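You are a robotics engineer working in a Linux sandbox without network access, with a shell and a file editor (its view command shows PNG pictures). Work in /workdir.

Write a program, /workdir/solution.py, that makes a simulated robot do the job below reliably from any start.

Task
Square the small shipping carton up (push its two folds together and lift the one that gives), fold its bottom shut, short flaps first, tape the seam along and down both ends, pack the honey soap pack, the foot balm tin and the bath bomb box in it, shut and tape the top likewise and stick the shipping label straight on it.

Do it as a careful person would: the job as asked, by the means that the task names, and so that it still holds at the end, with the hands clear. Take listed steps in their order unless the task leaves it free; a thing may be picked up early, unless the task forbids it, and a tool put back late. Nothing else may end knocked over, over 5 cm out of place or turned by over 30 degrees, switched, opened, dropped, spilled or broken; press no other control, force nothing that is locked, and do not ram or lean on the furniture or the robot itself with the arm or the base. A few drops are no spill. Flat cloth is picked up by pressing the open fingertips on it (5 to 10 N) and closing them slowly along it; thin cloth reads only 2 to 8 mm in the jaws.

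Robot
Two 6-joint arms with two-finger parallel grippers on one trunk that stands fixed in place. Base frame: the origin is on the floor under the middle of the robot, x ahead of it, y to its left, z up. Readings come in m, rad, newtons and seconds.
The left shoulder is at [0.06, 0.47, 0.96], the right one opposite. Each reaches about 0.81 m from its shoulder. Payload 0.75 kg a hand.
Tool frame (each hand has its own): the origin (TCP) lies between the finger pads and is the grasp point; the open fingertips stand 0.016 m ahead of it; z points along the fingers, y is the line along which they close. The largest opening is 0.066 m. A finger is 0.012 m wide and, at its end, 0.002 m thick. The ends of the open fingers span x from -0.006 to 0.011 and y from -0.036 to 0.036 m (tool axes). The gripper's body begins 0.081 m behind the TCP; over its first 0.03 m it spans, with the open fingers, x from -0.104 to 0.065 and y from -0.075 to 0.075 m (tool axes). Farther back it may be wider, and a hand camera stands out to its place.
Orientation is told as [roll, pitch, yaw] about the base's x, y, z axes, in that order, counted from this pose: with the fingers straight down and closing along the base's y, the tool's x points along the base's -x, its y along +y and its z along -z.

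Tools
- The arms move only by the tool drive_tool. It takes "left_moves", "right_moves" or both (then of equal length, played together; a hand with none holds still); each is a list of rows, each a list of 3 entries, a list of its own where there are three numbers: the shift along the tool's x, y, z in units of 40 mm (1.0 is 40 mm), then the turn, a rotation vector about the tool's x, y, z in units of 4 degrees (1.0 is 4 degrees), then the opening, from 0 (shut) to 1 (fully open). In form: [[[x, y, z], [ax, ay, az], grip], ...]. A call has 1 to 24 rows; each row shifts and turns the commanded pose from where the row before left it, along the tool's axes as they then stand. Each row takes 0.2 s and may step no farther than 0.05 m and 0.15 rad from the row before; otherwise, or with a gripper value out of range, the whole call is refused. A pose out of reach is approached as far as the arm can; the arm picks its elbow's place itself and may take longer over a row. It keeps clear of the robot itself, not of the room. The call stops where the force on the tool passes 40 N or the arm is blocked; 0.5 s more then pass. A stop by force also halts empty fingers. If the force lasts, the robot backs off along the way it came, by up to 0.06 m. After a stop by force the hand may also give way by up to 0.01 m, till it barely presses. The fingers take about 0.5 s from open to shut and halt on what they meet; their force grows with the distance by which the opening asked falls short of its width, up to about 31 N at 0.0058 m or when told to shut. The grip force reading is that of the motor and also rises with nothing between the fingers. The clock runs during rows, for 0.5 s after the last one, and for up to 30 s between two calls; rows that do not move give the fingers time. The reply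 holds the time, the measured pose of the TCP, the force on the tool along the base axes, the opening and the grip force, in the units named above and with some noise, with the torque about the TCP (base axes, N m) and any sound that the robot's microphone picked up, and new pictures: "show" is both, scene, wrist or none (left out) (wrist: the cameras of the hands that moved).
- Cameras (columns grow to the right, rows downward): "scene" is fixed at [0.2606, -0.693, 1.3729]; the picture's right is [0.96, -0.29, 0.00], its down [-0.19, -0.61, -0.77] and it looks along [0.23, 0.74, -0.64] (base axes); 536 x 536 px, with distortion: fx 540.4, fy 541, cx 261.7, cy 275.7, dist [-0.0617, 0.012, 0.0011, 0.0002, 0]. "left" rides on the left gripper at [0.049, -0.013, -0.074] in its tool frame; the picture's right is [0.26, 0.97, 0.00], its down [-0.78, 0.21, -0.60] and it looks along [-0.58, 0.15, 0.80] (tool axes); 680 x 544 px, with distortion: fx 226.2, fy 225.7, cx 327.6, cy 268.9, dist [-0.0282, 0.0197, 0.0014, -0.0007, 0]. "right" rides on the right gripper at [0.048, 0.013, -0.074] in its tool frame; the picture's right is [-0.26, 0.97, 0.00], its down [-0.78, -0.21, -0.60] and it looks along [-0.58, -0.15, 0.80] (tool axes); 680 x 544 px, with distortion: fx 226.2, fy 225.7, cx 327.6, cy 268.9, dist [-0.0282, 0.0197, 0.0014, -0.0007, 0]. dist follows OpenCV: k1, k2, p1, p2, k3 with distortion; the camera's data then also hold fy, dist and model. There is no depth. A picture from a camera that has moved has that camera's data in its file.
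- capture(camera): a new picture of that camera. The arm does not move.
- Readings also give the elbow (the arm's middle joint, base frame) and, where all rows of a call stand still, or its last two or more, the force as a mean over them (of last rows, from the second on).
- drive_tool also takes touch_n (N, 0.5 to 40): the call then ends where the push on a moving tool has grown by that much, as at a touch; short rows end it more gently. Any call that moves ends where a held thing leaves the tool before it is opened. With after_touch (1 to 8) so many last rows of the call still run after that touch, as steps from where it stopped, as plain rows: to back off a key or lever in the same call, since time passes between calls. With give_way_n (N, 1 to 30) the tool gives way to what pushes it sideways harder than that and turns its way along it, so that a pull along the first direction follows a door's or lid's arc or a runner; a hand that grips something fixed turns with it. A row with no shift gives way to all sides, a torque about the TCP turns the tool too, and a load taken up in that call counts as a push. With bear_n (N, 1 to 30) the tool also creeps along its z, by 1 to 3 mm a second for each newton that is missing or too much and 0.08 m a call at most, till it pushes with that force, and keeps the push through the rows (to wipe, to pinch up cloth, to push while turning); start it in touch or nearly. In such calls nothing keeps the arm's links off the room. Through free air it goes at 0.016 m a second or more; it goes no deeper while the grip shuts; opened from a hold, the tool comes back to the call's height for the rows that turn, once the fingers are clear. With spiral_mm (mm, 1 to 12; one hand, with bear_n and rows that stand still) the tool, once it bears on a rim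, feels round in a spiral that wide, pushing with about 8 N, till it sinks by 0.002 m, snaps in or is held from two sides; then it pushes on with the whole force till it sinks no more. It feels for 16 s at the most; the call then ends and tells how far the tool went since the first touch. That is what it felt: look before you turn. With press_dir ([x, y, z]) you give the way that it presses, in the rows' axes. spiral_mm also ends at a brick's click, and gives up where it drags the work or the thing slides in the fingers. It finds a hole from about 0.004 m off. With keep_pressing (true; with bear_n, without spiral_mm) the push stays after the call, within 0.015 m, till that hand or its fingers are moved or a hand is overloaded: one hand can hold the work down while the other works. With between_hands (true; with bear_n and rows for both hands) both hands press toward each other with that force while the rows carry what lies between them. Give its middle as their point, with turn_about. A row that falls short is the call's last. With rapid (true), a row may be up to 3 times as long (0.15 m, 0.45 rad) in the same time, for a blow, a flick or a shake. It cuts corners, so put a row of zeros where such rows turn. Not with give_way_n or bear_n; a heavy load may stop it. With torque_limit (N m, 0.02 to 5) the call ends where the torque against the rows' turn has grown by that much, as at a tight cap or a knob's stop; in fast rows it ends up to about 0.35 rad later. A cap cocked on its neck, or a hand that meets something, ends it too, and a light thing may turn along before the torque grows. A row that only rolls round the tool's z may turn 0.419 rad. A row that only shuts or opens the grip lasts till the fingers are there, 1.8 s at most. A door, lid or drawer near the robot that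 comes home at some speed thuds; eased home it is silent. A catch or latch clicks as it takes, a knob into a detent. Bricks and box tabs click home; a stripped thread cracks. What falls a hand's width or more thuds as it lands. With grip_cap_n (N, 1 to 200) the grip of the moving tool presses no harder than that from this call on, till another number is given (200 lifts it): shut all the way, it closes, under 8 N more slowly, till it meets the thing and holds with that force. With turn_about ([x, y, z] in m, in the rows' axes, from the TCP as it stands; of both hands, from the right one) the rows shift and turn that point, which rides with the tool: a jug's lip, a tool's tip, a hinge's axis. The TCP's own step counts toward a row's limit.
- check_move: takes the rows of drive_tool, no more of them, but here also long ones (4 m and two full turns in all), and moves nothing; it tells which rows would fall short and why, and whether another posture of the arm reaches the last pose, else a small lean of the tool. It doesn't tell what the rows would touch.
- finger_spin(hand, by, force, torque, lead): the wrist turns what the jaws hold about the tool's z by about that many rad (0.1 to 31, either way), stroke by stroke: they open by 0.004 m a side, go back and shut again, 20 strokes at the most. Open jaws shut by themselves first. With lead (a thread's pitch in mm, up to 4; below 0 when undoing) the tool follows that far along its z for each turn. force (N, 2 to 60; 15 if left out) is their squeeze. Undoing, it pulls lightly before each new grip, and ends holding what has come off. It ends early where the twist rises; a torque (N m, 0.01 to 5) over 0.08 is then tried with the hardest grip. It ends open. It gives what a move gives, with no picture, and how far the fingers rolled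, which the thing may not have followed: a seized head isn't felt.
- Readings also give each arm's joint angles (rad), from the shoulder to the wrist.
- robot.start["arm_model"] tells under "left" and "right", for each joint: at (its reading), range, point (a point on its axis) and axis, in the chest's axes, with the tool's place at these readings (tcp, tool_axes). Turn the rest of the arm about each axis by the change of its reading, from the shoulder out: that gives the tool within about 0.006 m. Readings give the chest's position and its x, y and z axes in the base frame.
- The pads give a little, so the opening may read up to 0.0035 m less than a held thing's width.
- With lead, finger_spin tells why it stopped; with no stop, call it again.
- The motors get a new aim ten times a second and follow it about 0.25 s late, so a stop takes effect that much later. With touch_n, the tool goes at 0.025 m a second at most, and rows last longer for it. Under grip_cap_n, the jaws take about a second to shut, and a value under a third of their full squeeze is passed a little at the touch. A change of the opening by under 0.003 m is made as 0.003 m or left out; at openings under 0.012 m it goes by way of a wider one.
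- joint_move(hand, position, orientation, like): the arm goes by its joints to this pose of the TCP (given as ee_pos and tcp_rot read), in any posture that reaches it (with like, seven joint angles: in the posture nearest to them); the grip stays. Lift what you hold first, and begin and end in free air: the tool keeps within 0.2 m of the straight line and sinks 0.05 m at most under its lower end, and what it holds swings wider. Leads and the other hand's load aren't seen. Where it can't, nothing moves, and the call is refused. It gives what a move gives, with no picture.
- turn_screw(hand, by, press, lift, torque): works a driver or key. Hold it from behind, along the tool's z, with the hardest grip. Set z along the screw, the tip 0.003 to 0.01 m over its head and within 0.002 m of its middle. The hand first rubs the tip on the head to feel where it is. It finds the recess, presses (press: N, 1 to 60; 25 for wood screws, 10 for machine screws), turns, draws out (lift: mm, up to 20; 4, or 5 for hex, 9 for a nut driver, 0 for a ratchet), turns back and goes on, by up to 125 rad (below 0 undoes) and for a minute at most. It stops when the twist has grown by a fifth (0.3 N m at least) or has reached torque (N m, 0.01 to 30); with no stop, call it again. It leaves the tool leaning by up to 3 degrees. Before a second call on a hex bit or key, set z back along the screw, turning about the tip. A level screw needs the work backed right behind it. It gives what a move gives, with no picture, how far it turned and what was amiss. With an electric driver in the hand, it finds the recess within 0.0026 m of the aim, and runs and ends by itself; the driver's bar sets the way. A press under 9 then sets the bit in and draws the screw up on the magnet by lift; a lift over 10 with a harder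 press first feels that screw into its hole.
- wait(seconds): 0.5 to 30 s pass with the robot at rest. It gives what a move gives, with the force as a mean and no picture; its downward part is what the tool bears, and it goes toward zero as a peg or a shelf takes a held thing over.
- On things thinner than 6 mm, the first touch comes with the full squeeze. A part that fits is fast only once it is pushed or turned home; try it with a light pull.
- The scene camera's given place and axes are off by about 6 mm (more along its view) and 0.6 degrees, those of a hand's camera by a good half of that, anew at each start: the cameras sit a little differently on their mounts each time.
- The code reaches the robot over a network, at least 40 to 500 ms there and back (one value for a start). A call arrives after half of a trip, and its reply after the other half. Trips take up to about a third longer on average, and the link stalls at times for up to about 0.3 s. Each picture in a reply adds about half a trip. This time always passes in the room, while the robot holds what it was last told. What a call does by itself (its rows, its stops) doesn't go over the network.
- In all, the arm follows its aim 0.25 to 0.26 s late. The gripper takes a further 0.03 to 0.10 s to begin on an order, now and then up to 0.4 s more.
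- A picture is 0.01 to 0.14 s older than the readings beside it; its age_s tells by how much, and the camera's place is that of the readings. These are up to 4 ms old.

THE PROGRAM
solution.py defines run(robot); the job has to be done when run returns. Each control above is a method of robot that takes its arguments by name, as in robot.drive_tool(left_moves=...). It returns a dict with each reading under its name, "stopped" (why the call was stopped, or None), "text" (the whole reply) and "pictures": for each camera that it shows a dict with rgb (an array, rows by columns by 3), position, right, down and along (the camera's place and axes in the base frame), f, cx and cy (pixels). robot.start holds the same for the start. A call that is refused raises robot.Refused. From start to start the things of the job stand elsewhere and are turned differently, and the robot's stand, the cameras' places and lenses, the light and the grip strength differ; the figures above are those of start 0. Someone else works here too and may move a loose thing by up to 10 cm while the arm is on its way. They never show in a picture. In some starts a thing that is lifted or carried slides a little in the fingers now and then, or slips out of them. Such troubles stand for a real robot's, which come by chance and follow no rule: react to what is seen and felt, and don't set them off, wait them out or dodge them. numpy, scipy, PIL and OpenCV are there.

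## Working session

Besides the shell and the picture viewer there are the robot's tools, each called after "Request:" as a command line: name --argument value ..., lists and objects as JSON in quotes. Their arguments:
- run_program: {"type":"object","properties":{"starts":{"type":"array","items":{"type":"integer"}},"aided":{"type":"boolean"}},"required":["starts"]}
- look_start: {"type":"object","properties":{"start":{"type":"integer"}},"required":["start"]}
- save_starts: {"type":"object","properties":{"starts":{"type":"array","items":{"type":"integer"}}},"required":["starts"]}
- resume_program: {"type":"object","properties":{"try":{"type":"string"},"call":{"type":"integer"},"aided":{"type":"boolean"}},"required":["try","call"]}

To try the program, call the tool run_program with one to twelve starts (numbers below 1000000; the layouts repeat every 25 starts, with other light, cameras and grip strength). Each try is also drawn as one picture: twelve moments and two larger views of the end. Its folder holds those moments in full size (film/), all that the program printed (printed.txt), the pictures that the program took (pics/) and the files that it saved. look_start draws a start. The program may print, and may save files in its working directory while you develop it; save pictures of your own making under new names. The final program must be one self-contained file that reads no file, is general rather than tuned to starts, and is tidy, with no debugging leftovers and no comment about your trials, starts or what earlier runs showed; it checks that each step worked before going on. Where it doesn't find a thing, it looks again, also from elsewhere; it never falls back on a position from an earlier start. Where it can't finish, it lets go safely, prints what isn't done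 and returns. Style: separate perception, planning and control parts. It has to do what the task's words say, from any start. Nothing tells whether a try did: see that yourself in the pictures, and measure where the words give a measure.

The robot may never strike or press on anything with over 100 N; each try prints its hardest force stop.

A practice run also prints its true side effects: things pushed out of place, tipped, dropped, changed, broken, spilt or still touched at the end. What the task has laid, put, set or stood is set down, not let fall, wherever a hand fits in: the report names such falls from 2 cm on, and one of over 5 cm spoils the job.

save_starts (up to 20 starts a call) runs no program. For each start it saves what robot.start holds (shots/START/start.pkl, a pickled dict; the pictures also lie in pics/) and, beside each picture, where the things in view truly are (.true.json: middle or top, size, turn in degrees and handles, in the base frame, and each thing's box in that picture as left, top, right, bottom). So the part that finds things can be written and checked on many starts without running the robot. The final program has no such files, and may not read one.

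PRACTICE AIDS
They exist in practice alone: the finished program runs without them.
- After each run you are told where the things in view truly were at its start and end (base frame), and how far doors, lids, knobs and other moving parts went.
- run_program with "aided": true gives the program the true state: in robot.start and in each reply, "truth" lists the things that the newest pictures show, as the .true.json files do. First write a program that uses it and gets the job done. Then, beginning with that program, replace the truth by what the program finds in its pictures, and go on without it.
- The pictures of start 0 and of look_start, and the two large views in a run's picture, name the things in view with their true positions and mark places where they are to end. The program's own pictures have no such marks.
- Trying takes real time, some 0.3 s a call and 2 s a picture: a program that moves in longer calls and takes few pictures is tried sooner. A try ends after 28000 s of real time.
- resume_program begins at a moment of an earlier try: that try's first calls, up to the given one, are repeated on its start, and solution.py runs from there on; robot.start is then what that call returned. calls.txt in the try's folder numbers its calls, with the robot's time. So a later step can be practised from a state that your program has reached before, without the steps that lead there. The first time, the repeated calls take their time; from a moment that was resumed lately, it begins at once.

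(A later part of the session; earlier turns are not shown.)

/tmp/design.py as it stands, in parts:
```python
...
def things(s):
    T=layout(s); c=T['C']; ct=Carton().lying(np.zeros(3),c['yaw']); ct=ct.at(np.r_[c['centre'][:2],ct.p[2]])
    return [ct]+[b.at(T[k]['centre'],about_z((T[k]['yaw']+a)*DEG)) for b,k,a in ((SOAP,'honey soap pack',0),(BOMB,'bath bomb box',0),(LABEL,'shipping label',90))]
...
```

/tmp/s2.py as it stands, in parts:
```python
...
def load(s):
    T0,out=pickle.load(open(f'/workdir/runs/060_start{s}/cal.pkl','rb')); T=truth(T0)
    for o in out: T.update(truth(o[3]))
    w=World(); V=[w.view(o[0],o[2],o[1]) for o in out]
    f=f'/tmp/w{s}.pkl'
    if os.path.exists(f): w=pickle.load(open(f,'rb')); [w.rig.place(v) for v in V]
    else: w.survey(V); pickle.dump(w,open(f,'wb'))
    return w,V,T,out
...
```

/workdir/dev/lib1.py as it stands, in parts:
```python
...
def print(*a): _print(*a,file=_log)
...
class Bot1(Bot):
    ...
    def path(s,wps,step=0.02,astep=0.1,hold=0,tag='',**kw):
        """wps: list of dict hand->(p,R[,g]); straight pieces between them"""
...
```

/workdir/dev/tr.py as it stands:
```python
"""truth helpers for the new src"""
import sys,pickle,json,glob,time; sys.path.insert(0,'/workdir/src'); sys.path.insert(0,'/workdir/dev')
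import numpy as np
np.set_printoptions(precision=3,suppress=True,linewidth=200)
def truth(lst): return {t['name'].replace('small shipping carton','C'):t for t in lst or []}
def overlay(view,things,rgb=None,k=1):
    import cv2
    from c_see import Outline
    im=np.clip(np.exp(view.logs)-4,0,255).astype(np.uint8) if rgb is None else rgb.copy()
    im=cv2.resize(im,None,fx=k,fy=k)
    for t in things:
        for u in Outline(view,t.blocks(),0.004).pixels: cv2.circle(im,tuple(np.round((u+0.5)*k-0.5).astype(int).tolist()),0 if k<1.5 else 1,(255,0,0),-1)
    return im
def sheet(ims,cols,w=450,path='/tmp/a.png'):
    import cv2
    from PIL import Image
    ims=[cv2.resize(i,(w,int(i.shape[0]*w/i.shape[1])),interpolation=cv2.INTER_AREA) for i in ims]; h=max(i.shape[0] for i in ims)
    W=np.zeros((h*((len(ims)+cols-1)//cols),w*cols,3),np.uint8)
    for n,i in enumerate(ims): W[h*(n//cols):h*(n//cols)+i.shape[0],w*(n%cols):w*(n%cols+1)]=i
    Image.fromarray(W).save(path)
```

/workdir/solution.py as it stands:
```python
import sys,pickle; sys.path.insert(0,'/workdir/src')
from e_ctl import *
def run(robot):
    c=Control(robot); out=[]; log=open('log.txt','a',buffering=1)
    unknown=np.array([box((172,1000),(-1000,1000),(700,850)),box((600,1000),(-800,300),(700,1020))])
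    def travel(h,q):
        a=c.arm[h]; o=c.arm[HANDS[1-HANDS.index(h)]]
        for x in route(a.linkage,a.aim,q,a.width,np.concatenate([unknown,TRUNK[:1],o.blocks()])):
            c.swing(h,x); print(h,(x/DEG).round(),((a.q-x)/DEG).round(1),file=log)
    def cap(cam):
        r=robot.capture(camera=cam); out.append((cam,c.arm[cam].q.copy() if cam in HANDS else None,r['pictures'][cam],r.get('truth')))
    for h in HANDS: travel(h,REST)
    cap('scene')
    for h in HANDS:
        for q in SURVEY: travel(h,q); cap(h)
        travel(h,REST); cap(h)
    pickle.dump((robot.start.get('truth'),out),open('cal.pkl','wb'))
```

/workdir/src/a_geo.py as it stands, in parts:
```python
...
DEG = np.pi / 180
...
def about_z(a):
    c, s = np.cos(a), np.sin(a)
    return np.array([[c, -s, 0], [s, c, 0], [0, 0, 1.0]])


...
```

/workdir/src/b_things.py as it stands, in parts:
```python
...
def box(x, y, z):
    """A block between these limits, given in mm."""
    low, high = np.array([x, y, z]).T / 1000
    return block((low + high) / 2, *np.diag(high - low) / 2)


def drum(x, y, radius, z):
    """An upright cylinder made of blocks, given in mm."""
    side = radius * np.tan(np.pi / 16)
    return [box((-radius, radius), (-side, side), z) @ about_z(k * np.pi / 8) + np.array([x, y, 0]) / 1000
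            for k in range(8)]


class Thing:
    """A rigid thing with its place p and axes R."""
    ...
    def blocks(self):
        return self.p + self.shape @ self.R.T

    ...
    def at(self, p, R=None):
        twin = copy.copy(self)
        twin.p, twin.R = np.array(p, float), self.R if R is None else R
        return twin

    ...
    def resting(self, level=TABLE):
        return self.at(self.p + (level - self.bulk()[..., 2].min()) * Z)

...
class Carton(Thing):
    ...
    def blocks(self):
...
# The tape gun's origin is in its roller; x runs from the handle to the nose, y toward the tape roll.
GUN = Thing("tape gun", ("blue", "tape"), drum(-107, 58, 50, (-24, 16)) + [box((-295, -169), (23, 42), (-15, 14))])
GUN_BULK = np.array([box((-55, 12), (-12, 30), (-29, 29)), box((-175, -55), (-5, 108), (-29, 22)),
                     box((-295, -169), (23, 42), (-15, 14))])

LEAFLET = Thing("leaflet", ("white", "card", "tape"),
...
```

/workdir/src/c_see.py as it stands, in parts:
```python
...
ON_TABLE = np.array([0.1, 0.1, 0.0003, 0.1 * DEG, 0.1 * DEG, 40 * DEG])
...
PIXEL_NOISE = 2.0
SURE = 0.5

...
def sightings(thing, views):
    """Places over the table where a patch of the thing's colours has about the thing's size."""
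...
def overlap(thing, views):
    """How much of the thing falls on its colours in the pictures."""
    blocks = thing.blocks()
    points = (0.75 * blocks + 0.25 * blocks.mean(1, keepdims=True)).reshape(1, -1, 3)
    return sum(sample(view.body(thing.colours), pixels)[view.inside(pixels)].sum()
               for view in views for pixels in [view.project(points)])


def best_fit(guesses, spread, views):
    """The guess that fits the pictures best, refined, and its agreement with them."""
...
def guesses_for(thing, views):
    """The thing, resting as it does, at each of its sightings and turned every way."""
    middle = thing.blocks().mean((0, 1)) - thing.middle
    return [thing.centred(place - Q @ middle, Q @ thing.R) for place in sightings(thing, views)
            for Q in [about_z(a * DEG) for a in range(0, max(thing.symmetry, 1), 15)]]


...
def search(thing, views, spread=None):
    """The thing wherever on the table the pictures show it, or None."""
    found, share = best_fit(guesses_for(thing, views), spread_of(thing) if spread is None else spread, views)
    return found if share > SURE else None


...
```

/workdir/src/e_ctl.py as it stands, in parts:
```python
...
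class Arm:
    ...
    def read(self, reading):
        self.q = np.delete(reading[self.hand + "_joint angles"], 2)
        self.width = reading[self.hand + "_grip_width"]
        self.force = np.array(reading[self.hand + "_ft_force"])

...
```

View /tmp/a.png

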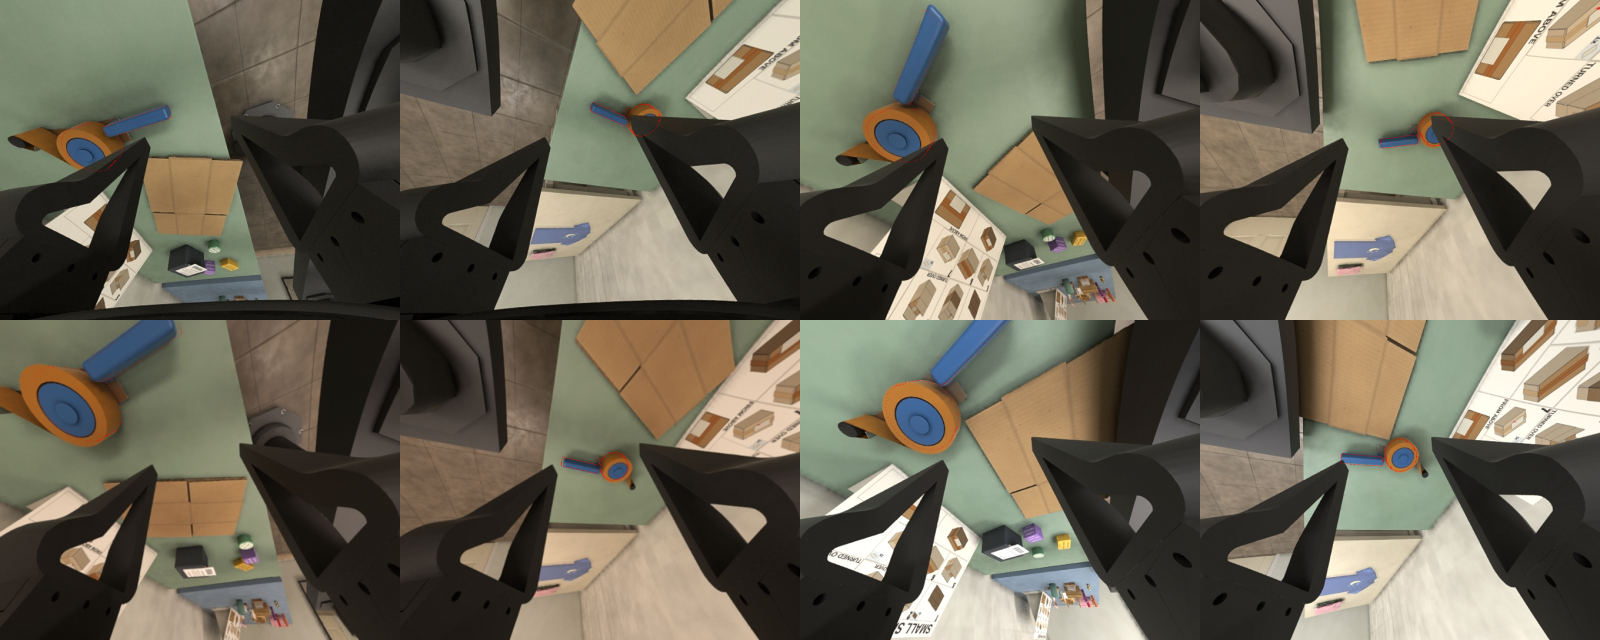

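```bash
cd /workdir && python3 - <<'E'
import re
p='src/b_things.py'; s=open(p).read()
s=s.replace('''GUN = Thing("tape gun", ("blue", "tape"), drum(-107, 58, 50, (-24, 16)) + [box((-295, -169), (23, 42), (-15, 14))])
''','''GUN = Thing("tape gun", ("blue", "tape"), drum(-107, 58, 50, (-24, 16)) + [box((-295, -169), (23, 42), (-15, 14))])
ROLL = Thing("tape roll", ("tape",), drum(0, 0, 50, (-24, 16)), 0)
ROLL_IN_GUN = np.array([-0.107, 0.058, 0.0])
''')
open(p,'w').write(s)
p='src/c_see.py'; s=open(p).read()
s=s.replace('''    middle = thing.blocks().mean((0, 1)) - thing.middle
''','''    if thing.name == GUN.name:
        roll = search(ROLL.at(thing.p), views)
        return [thing.at(roll.p - R @ ROLL_IN_GUN, R) for R in map(about_z, np.arange(0, 360, 10) * DEG) if roll]
    middle = thing.blocks().mean((0, 1)) - thing.middle
''')
open(p,'w').write(s)
E
rm -f /tmp/w*.pkl; time python3 /tmp/s1.py
```

```text
ns/060_start11 [] 6.9s [[-0.3, -0.2, 0.2, 3.4, -2.3, 2.0], [-0.4, -0.3, -0.6, -0.6, 4.3, 5.1]]
    carton [-4. -5.] -0 q0.92 honey  [ 1. -3.] -0 q0.89 bath b [ 0. -5.] -1 q0.91 foot b [-1. -6.] 10 q0.82 label [-0. -7.] -1 q0.79 tape g [-6. -6.] -1 q0.78
   leaflet [ 0.632 -0.227  0.74 ] -2.0 [0.661, -0.219, 0.873] -91.0 edge x at y=-.4,0,.3 [np.float64(0.17), np.float64(0.175), np.float64(0.177)] left 0.62
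ns/060_start18 [] 6.5s [[-0.1, -0.2, -0.1, -0.3, 1.8, -2.1], [0.6, 0.1, 0.1, -0.6, -0.9, 1.2]]
    carton [-3.  0.] 1 q0.96 honey  [-4.  2.] 0 q0.94 bath b [-4.  2.] 0 q0.92 foot b [-4.  1.] -40 q0.76 label [-4.  3.] 0 q0.83 tape g [2. 1.] 0 q0.82
   leaflet [ 0.814 -0.295  0.74 ] 1.0 [0.839, -0.3, 0.873] -90.0 edge x at y=-.4,0,.3 [np.float64(0.272), np.float64(0.27), np.float64(0.27)] left 0.4
ns/060_start23 ['tape gun'] 3.3s [[-0.6, -0.3, 0.1, 3.0, -0.8, 3.9], [-0.9, 0.1, -0.2, 2.8, -1.4, -0.5]]
    carton [   2. -150.] 1 q0.94 honey  [2. 1.] 0 q0.88 bath b [2. 0.] 0 q0.96 foot b [ 2. -0.] 30 q0.82 label [ 0. -0.] -0 q0.89
uns/060_start9 [] 4.9s [[-0.1, 0.1, 0.1, 1.2, -1.9, 3.9], [1.0, 0.0, -0.3, -3.8, -0.9, -1.2]]
    carton [ 8. -5.] -0 q0.97 honey  [ 9. -4.] 0 q0.99 bath b [ 8. -5.] -0 q0.96 foot b [ 8. -4.] -10 q0.86 label [ 7. -5.] 0 q0.78 tape g [ 7. -4.] 0 q0.85
   leaflet [ 0.82  -0.203  0.74 ] -8.0 [0.836, -0.2, 0.873] -98.0 edge x at y=-.4,0,.3 [np.float64(0.33), np.float64(0.335), np.float64(0.337)] left 0.46
real	0m23.902s
user	0m26.175s
sys	0m1.251s
```

```bash
cd /workdir && cat > /tmp/s3.py <<'E'
import sys; sys.path.insert(0,'/tmp')
from s2 import *
ims=[]
for s in (9,11,18,23):
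    w,V,T,out=load(s); g=T['blue tape gun']; R=about_z(g['yaw']*DEG)
    d=w.things[SOAP.name].p-T[SOAP.name]['centre']; d[2]=0
    G=GUN.at(np.array(g['centre'])+d-R@[-.1415,.0505,0],R)
    r0=ROLL.at(GUN.resting().p)
    print(s,'true roll',G.p+R@ROLL_IN_GUN,np.array(sightings(r0,V))[:,:2].round(3).tolist())
    for gs in guesses_for(r0,V):
        f,a=best_fit([gs],ON_TABLE,V); print('   ',gs.p,overlap(gs,V),f.p,a)
E
python3 /tmp/s3.py
```

```text
9 true roll [ 0.607 -0.516  0.769] [[0.598, -0.495], [0.639, -0.548], [0.804, -0.303]]
    [ 0.598 -0.495  0.769] 386.79453 [ 0.603 -0.512  0.769] 0.6603325415676959
    [ 0.639 -0.548  0.769] 187.62361 [ 0.603 -0.512  0.769] 0.6338672768878718
    [ 0.804 -0.303  0.769] 216.59808 [ 0.739 -0.294  0.769] 0.22413793103448276
11 true roll [ 0.527 -0.551  0.769] [[0.512, -0.539], [0.539, -0.568]]
    [ 0.512 -0.539  0.769] 374.33826 [ 0.517 -0.551  0.769] 0.565
    [ 0.539 -0.568  0.769] 282.68118 [ 0.517 -0.551  0.769] 0.5760869565217391
18 true roll [ 0.523 -0.618  0.769] [[0.532, -0.62], [0.525, -0.575], [0.813, -0.414]]
    [ 0.532 -0.62   0.769] 289.06253 [ 0.528 -0.615  0.769] 0.6040609137055838
    [ 0.525 -0.575  0.769] 225.33478 [ 0.529 -0.616  0.769] 0.5963541666666666
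    [ 0.813 -0.414  0.769] 191.74089 [ 0.749 -0.4    0.769] 0.22129783693843594
23 true roll [ 0.47  -0.56   0.769] [[0.467, -0.551], [0.492, -0.573]]
    [ 0.467 -0.551  0.769] 382.19272 [ 0.468 -0.554  0.769] 0.4838709677419355
    [ 0.492 -0.573  0.769] 274.36084 [ 0.468 -0.554  0.769] 0.5247933884297521
```

```bash
cd /workdir && python3 - <<'E'
p='src/c_see.py'; s=open(p).read()
s=s.replace('''        roll = search(ROLL.at(thing.p), views)
''','''        roll, _ = best_fit(guesses_for(ROLL.at(thing.p), views), ON_TABLE, views)
''').replace("SURE = 0.5","SURE = 0.6")
open(p,'w').write(s)
E
rm -f /tmp/w*.pkl; time python3 /tmp/s1.py; cat dev/lib2.py dev/lib3.py
```

```text
ns/060_start11 [] 4.6s [[-0.3, -0.2, 0.2, 3.4, -2.3, 2.0], [-0.4, -0.3, -0.6, -0.6, 4.3, 5.1]]
    carton [-4. -5.] -0 q0.92 honey  [ 1. -3.] -0 q0.89 bath b [ 0. -5.] -1 q0.91 foot b [-1. -6.] 10 q0.82 label [-0. -7.] -1 q0.79 tape g [-6. -6.] -1 q0.78
   leaflet [ 0.632 -0.227  0.74 ] -2.0 [0.661, -0.219, 0.873] -91.0 edge x at y=-.4,0,.3 [np.float64(0.17), np.float64(0.175), np.float64(0.177)] left 0.62
ns/060_start18 [] 4.4s [[-0.1, -0.2, -0.1, -0.3, 1.8, -2.1], [0.6, 0.1, 0.1, -0.6, -0.9, 1.2]]
    carton [-3.  0.] 1 q0.96 honey  [-4.  2.] 0 q0.94 bath b [-4.  2.] 0 q0.92 foot b [-4.  1.] -40 q0.76 label [-4.  3.] 0 q0.83 tape g [2. 1.] 0 q0.82
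   leaflet [ 0.814 -0.295  0.74 ] 1.0 [0.839, -0.3, 0.873] -90.0 edge x at y=-.4,0,.3 [np.float64(0.272), np.float64(0.27), np.float64(0.27)] left 0.4
ns/060_start23 [] 4.1s [[-0.6, -0.3, 0.1, 3.0, -0.8, 3.9], [-0.9, 0.1, -0.2, 2.8, -1.4, -0.5]]
    carton [ 0. -0.] 1 q0.95 honey  [2. 1.] 0 q0.88 bath b [2. 0.] 0 q0.96 foot b [ 2. -0.] 30 q0.82 label [ 0. -0.] -0 q0.89 tape g [3. 3.] 1 q0.79
   leaflet [ 0.702 -0.307  0.74 ] 0.0 [0.726, -0.307, 0.873] -89.0 edge x at y=-.4,0,.3 [np.float64(0.18), np.float64(0.18), np.float64(0.2)] left 0.4
uns/060_start9 [] 5.0s [[-0.1, 0.1, 0.1, 1.2, -1.9, 3.9], [1.0, 0.0, -0.3, -3.8, -0.9, -1.2]]
    carton [ 8. -5.] -0 q0.97 honey  [ 9. -4.] 0 q0.99 bath b [ 8. -5.] -0 q0.96 foot b [ 8. -4.] -10 q0.86 label [ 7. -5.] 0 q0.78 tape g [ 7. -4.] 0 q0.85
   leaflet [ 0.82  -0.203  0.74 ] -8.0 [0.836, -0.2, 0.873] -98.0 edge x at y=-.4,0,.3 [np.float64(0.33), np.float64(0.335), np.float64(0.337)] left 0.46
from lib1 import *
Z=np.array([0,0,1.])
def flap(b,n):
    t=truth(b.last)['C '+n+' flap']; return np.array(t['pivot']),np.array(t['axis']),t['now']
def hookpose(H,nin,xdir,a,e,side=0,r=0.058,off=0,w=0.04,dz=0.005):
    """outer pad edge on the flap at angle a; tool x about along xdir; side>0 leans the wrist toward xdir"""
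    nin=unit(nin); t=unit(xdir-nin*(xdir@nin)); e=np.radians(e); a=np.radians(a); sd=np.radians(side)
    z0=np.cos(e)*nin-np.sin(e)*Z; yin=np.sin(e)*nin+np.cos(e)*Z
    z=np.cos(sd)*z0-np.sin(sd)*t
    R=frame(z,x=t)
    c=H+r*(np.sin(a)*nin+np.cos(a)*Z)+0.004*(-np.cos(a)*nin+np.sin(a)*Z)+off*t+dz*Z
    return (c-0.016*z+w/2*yin,R,w/0.066)
def box(b,end='bottom'):
    T=truth(b.last); c=T['C']; i=np.array(T['C inside']['top']); y=np.radians(c['yaw'])
    return i,np.array([np.cos(y),np.sin(y),0])
def gs(b):
    g=truth(b.last).get('blue tape gun')
    if g: print('    gun',g['centre'],g['yaw'],g['tilt'],g['foot_top_z'],g['handles'],'M',b.last['right_moment'],b.last['right_grasp_force'])
def azv(a): a=np.radians(a); return np.array([np.cos(a),np.sin(a),0])
def gunpose(roller,t,lean,beta=50,ur=0.197):
    """right hand pose for the roller centre at roller, travel t, handle leaning forward by lean"""
    n=np.cross(t,Z); l=np.radians(lean); be=np.radians(beta)
    u=-(np.cos(l)*Z+np.sin(l)*t); v=-np.cos(l)*t+np.sin(l)*Z
    R=frame(np.cos(be)*u+np.sin(be)*n,x=-u)
    return (roller-ur*u+0.033*v,R)
def forkpose(H,nin,a,e=55,r=0.055,w=0.066,xs=None,dz=0.0):
    """inner fingertip on the flap at angle a"""
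    e=np.radians(e); a=np.radians(a)
    z=np.cos(e)*nin-np.sin(e)*Z; yin=np.sin(e)*nin+np.cos(e)*Z
    R=frame(z,x=xs)
    c=H+r*(np.sin(a)*nin+np.cos(a)*Z)+0.005*(-np.cos(a)*nin+np.sin(a)*Z)+dz*Z
    return (c-0.016*z-w/2*yin,R,w/0.066)
def gunframe(b):
    g=truth(b.last).get('blue tape gun')
    if not g: return None
    p,R=b.meas('right'); c=np.array(g['centre']); dv=c-np.array(g['handles'][0])
    v=R[:,1]*np.sign(R[:,1]@(c-p)); u=unit(dv-0.0169*v); v=unit(v-u*(v@u))
    return c+0.1415*u-0.0505*v,u,v
def gl(b,C,t):
    f=gunframe(b)
    if f is None: return
    o,u,v=f; n=np.cross(t,Z); r=o-C
    print('    roller t,n,z',np.round([r@t*1e3,r@n*1e3,r[2]*1e3]),'lean %.0f side %.0f'%(np.degrees(np.arctan2(-u@t,-u[2])),np.degrees(np.arcsin(u@n))),'F t,n,z',np.round(np.array([t,n,Z])@b.last['right_ft_force'],1),'M',np.round(np.array([t,n,Z])@b.last['right_moment'],2))
    return r
"""dev wrapper round src/*: logging, call counting, checkpoints"""
import sys,os,glob,pickle,builtins,warnings; warnings.filterwarnings('ignore')
sys.path.insert(0,'/workdir/old/src1'); sys.path.insert(0,'/workdir/dev')
from c_ctl import *
import lib1
from lib1 import cstate,records,truth,print
import lib0
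class Dev(Control):
    def __init__(s,robot):
        super().__init__(robot); st=robot.start; s.cs=''
        if st['time']>0:
            for f in sorted(glob.glob('/workdir/runs/*/data.pkl'),reverse=True):
                hit=[r for r in records(f) if -0.051<st['time']-r[2]['time']<2.5 and np.allclose(r[2]['right_ee_pos'],st['right_ee_pos'],atol=1.5e-3) and np.allclose(r[2]['left_ee_pos'],st['left_ee_pos'],atol=1.5e-3)]
                if hit:
                    r=hit[-1]; print('restored',f,r[0])
                    if len(r)>4:
                        s.arm=r[4]
                        for a in s.arm.values(): a.offset=getattr(a,'offset',np.zeros(6))
                        s.take(st)
                    else:
                        for h in HANDS: s.arm[h].sent=r[1][h]; s.arm[h].pose.width=r[3][h]*OPEN
                    break
            else: raise RuntimeError('not restored')
    @property
    def last(s): return s.reading
    def meas(s,h): n=s.arm[h].now; return n.p,n.R
    def send(s,rows,**o):
        ok=super().send(rows,**o); s.report(list(rows)); return ok
    def swing(s,hand,pose,like=None):
        super().swing(hand,pose,like); s.report([hand],'swing')
    def report(s,hands,tag=''):
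        r=s.reading; tag=tag or getattr(s,'tag','')
        with open('data.pkl','ab') as f: pickle.dump((tag,{h:s.arm[h].sent for h in HANDS},{k:v for k,v in r.items() if k!='pictures'},{h:s.arm[h].pose.width/OPEN for h in HANDS},s.arm),f)
        if getattr(s,'quiet',False): return
        o=f"[{tag}] t={r['time']:.0f}"
        for h in hands:
            a=s.arm[h]; n=a.now
            o+=f" {h[0].upper()}{n.p.round(3)} e{((n.p-a.pose.p)*1e3).round(0)} F{np.round(a.force,0)} w{a.width*1e3:.0f} a{np.linalg.norm(turn_vector(n.R.T@a.pose.R))/DEG:.1f}"
        if r['stopped']: o+=' STOP '+r['stopped'][:80]
        if r.get('heard'): o+=' HEARD '+str(r['heard'])
        cs=cstate(r)
        if cs!=s.cs: o+='\n      '+cs
        s.cs=cs; print(o)
    def cap(s,c):
        r=s.robot.capture(camera=c); s.reading={**s.reading,**r}; cs=cstate(r)
        if cs!=s.cs: print('   cap',cs)
        s.cs=cs; return r
from lib2 import flap,box,gunframe,gl
import lib2
def gunpose(*a,**k): return Pose(*lib2.gunpose(*a,**k),0.0)
def forkpose(*a,**k): p,R,g=lib2.forkpose(*a,**k); return Pose(p,R,g*OPEN)
def gunB(roller,t,lean,beta=50,ur=0.197):
    n=np.cross(t,Z); l=np.radians(lean); be=np.radians(beta)
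    u=-(np.cos(l)*Z+np.sin(l)*t); v=-np.cos(l)*t+np.sin(l)*Z
    return Pose(roller-ur*u+0.033*v,axes(np.cos(be)*u+np.sin(be)*n,u),0.0)

OFF2={'right':np.array([-0.86,-0.05,-0.14,2.07,1.15,-0.65])*DEG,'left':np.array([-0.03,-0.24,0.24,0.53,-0.53,-0.31])*DEG}
def gunT(roller,t,lean):
    n=np.cross(t,Z); l=np.radians(lean); be=51.2*DEG
    u=-(np.cos(l)*Z+np.sin(l)*t); R=axes(np.cos(be)*u+np.sin(be)*n,u)
    return Pose(roller-R@np.array([0.164,0.032,0.119]),R,0.0)
real	0m20.441s
user	0m22.736s
sys	0m0.964s
```

```bash
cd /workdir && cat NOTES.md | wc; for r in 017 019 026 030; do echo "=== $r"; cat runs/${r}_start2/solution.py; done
```

```text
     48    1359    8093
=== 017
import os,sys,time
sys.path.insert(0,'/workdir/dev')
from lib1 import *
def run(robot):
    b=Bot1(robot)
    X=0.445; A=-0.035; C=-0.405; Z=0.74
    RL=aim(-90,70); RR=aim(90,50)
    def right(K,el):
        R=aim(90,el,90); d=R[:,1]*(-np.sign(R[1,1]))
        return np.array(K)-0.016*R[:,2]-0.033*d,R
    b.jm('left',np.array([X+0.005,A+0.004,Z+0.07])-0.016*RL[:,2],RL)
    b.jm('right',np.array([X,C-0.015,Z+0.07])-0.016*RR[:,2],RR)
    b.by('down',left=[0,0,-0.035],right=[0,0,-0.04],hold=1)
    b.by('tL',left=[0,0,-0.05],step=0.005,kw=dict(touch_n=4))
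    b.by('tR',right=[0,0,-0.05],step=0.005,kw=dict(touch_n=4))
    b.by('in',right=[0,0.052,0.001],step=0.01,hold=1)
    p0=b.cmd['right'][0]
    def arc(t): return (p0+[0,0.15*(1-np.cos(np.radians(t)))-np.interp(t,[15,45],[0,0.015]),0.145*np.sin(np.radians(t))],RR)
    for a,c in ((0,10),(10,20),(20,60)):
        b.path([{'right':arc(t)} for t in np.arange(a+2.5,c+1,2.5)],tag='arc%d'%c,hold=1)
    b.cap('scene')
    b.path([{'right':arc(t)} for t in np.arange(55,20,-5)],tag='back')
    b.by('off',right=[0,-0.06,0.0],hold=1)
    b.cap('scene')
    T=truth(b.last); Cp=np.array(T['C back wall']['pivot']); print(Cp)
    b.by('up',right=[0,0,0.05])
    b.to('turn',right=right(Cp+[0,-0.015,0.04],70))
    b.to('down',right=right(Cp+[0,-0.015,-0.016],70))
    B=T['C']['centre'][1]-0.11; th0=T['C left wall']['now']
    def K(th):
        dy=np.interp(th,[0,45,90],[0.012,0.012,0.004]); dz=np.interp(th,[0,60,100,170],[0.016,0.022,0.022,0.0])
        t=np.radians(th)
        return [X,B-0.15*np.cos(t)+dy,Z+0.006+0.15*np.sin(t)-dz]
    for a,c in ((th0,50),(50,80)):
        if a==50:
            p,R=b.cmd['left']; tip=p+0.016*R[:,2]; R=aim(-90,47)
            b.to('tilt',left=(tip-0.016*R[:,2]+[0,0,0.006],R))
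        b.path([{'right':right(K(t),70)} for t in np.arange(a+2.5,c+1,2.5)],tag='arc%d'%c,hold=1)
        b.cap('scene')
    b.by('Lback',left=[0,0.03,0.02],step=0.01)
    b.by('Lback',left=[0,0.12,0.12],step=0.03)
    b.cap('scene')
    for a,c in ((80,110),(110,130)):
        b.path([{'right':right(K(t),np.interp(t,[90,170],[70,88]))} for t in np.arange(a+2.5,c+1,2.5)],tag='arc%d'%c,hold=1)
        b.cap('scene')
=== 019
import os,sys,time
sys.path.insert(0,'/workdir/dev')
from lib1 import *
def run(robot):
    b=Bot1(robot)
    X=0.445; A=-0.035; C=-0.405; Z=0.74
    def right(K,el):
        R=aim(90,el,90); d=R[:,1]*(-np.sign(R[1,1]))
        return np.array(K)-0.016*R[:,2]-0.033*d,R
    def tip(p,R): return p+0.016*R[:,2]+0.033*R[:,1]*(-np.sign(R[1,1]))
    b.by('on',right=[0,0.032,0],step=0.005,hold=1)
    pd=(b.cmd['right'][1].T@[0,0,-1]).tolist()
    b.by('press',right=[0,0,0],hold=12,kw=dict(bear_n=12,press_dir=pd,keep_pressing=True))
    print(b.last['text'][:500])
    b.cap('scene')
    b.by('Lback',left=[0,0.03,0.005],step=0.005)
    b.by('Lback',left=[0,0.12,0.12],step=0.03)
    b.cap('scene')
    K0=tip(*b.cmd['right'])
    def K(th):
        t=np.radians(th)
        return K0+[0,-0.15*np.cos(t),0.15*(np.sin(t)-1)]
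    for a,c in ((90,110),(110,130)):
        b.path([{'right':right(K(t),70)} for t in np.arange(a+2.5,c+1,2.5)],tag='arc%d'%c,hold=0,bear_n=6,press_dir=pd,keep_pressing=True)
        b.cap('scene')
    print(b.last['text'][:500])
    b.cmd['right']=b.meas('right')
    K1=tip(*b.cmd['right'])
    for th in (145,160,170):
        b.to('down%d'%th,right=right([K1[0],K1[1],Z+0.15*np.sin(np.radians(th))],np.interp(th,[130,170],[70,88])),step=0.005,hold=1)
    b.cap('scene')
    b.by('up',right=[0,0,0.10],step=0.005,hold=1)
    b.cap('scene')
    b.by('up',right=[0,-0.03,0.08],step=0.005,hold=1)
    b.cap('scene')
=== 026
import os,sys,time
sys.path.insert(0,'/workdir/dev')
from lib1 import *
def run(robot):
    b=Bot1(robot)
    c=np.array([0.466,-0.083,0.828])
    RL=Ry(np.radians(-25))@aim(-90,0); RR=aim(90,0,90)
    if RR[0,0]<0: RR=aim(90,0,-90)
    def both(c,a=0,gap=0.0,F=0,dl=0.0):
        Q=Ry(np.radians(a))
        return dict(left=wz('left',tipto(c+[0,0.111+gap,0.01+dl],Q@RL),[0,-F]),right=wz('right',tipto(c+[0,-0.111-gap,0.007+dl*.4],Q@RR),[0,F]))
    b.to('up',left=(b.cmd['left'][0]+[0,0,0.06],b.cmd['left'][1],0.0),right=(b.cmd['right'][0]+[0,-0.15,0],b.cmd['right'][1],1),step=0.04)
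    w=both(c+[-0.03,0,0.16],gap=0.04)
    b.jm('left',*w['left'],flip=True); b.jm('right',*w['right'],flip=True)
    b.to('down',**both(c+[0,0,0.05],gap=0.02))
    b.to('down',**both(c,gap=0.02),hold=1)
    b.to('in',**both(c,F=2),step=0.01,hold=1); b.to('in',**both(c,F=15),step=0.01,hold=1)
    b.to('lift',**both(c+[0,0,0.04],F=15,dl=0.012),step=0.01,hold=1)
    c=np.array([0.39,-0.06,0.93])
    b.to('lift',**both(c,F=15,dl=0.012),step=0.01,hold=1)
    b.path([both(c,a,F=15,dl=0.012) for a in range(5,91,5)],tag='turn',hold=1)
    b.cap('scene')
    b.to('down',**both(c+[0,0,-0.055],90,F=15),step=0.01,hold=1)
    b.to('down',**both(c+[0,0,-0.07],90,F=15),step=0.01,hold=1)
    b.to('out',**both(c+[0,0,-0.07],90,gap=0.03),step=0.01,hold=1)
    b.cap('scene')
=== 030
import os,sys,time
sys.path.insert(0,'/workdir/dev')
from lib1 import *
def flap(b,n):
    t=truth(b.last)['C '+n+' flap']; return np.array(t['pivot']),np.array(t['axis']),t['now']
def run(robot):
    b=Bot1(robot)
    b.by('up',left=[0,0.05,0.2,0.6],right=[0,-0.05,0.2,0.6],step=0.04)
    for k,t in truth(b.last).items():
        if 'pivot' in t: print(k,t['pivot'],t['axis'],t['now'])
    HL,aL,_=flap(b,'left bottom'); HR,aR,_=flap(b,'right bottom')
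    yaw=np.arctan2(*(HL-HR)[[1,0]])-np.pi/2; Q=Rz(yaw); print('yaw',np.degrees(yaw))
    RL=Q@aim(0,70); F=HL+[0,0.002,0.06+0.008]
    b.jm('left',F-0.06*RL[:,2],RL,flip=False)
    b.to('down',left=(F,RL),hold=1)
    b.to('grip',left=(F,RL,0),hold=3)
    HR,aR,_=flap(b,'right bottom')
    w=0.04
    def P(a,r=0.058):
        e=np.interp(a,[0,45,90,135],[65,75,95,105]); side=np.interp(a,[0,60,110],[0,5,17])
        R=Q@Ry(-np.radians(side))@Rx(np.radians(90-e))@aim(0,90)
        a=np.radians(a); c=HR+Q@(r*np.array([0,np.sin(a),np.cos(a)])+0.004*np.array([0,-np.cos(a),np.sin(a)])+[0.012,0,0])+[0,0,0.005]
        return (c-0.016*R[:,2]+w/2*R[:,1],R,w/0.066)
    p,R,_=P(-8); b.jm('right',p+[0,0,0.05],R,flip=False)
    b.to('pre',right=P(-8),hold=1)
    lo=-8
    for a,back in ((10,None),(20,None),(35,None),(50,None),(70,10),(90,None),(110,40),(130,None),(150,50)):
        b.path([{'right':P(t)} for t in np.linspace(lo,a,int((a-lo)/5)+1)[1:]],tag='fold%d'%a,hold=1); lo=a
        if a in (35,70,110,150): b.cap('scene')
        if back is None: continue
        b.path([{'right':P(t)} for t in np.arange(a-10,back-1,-10)],tag='back',hold=1)
        lo=back
    b.by('up',right=[0,0,0.1]); b.cap('scene')
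```

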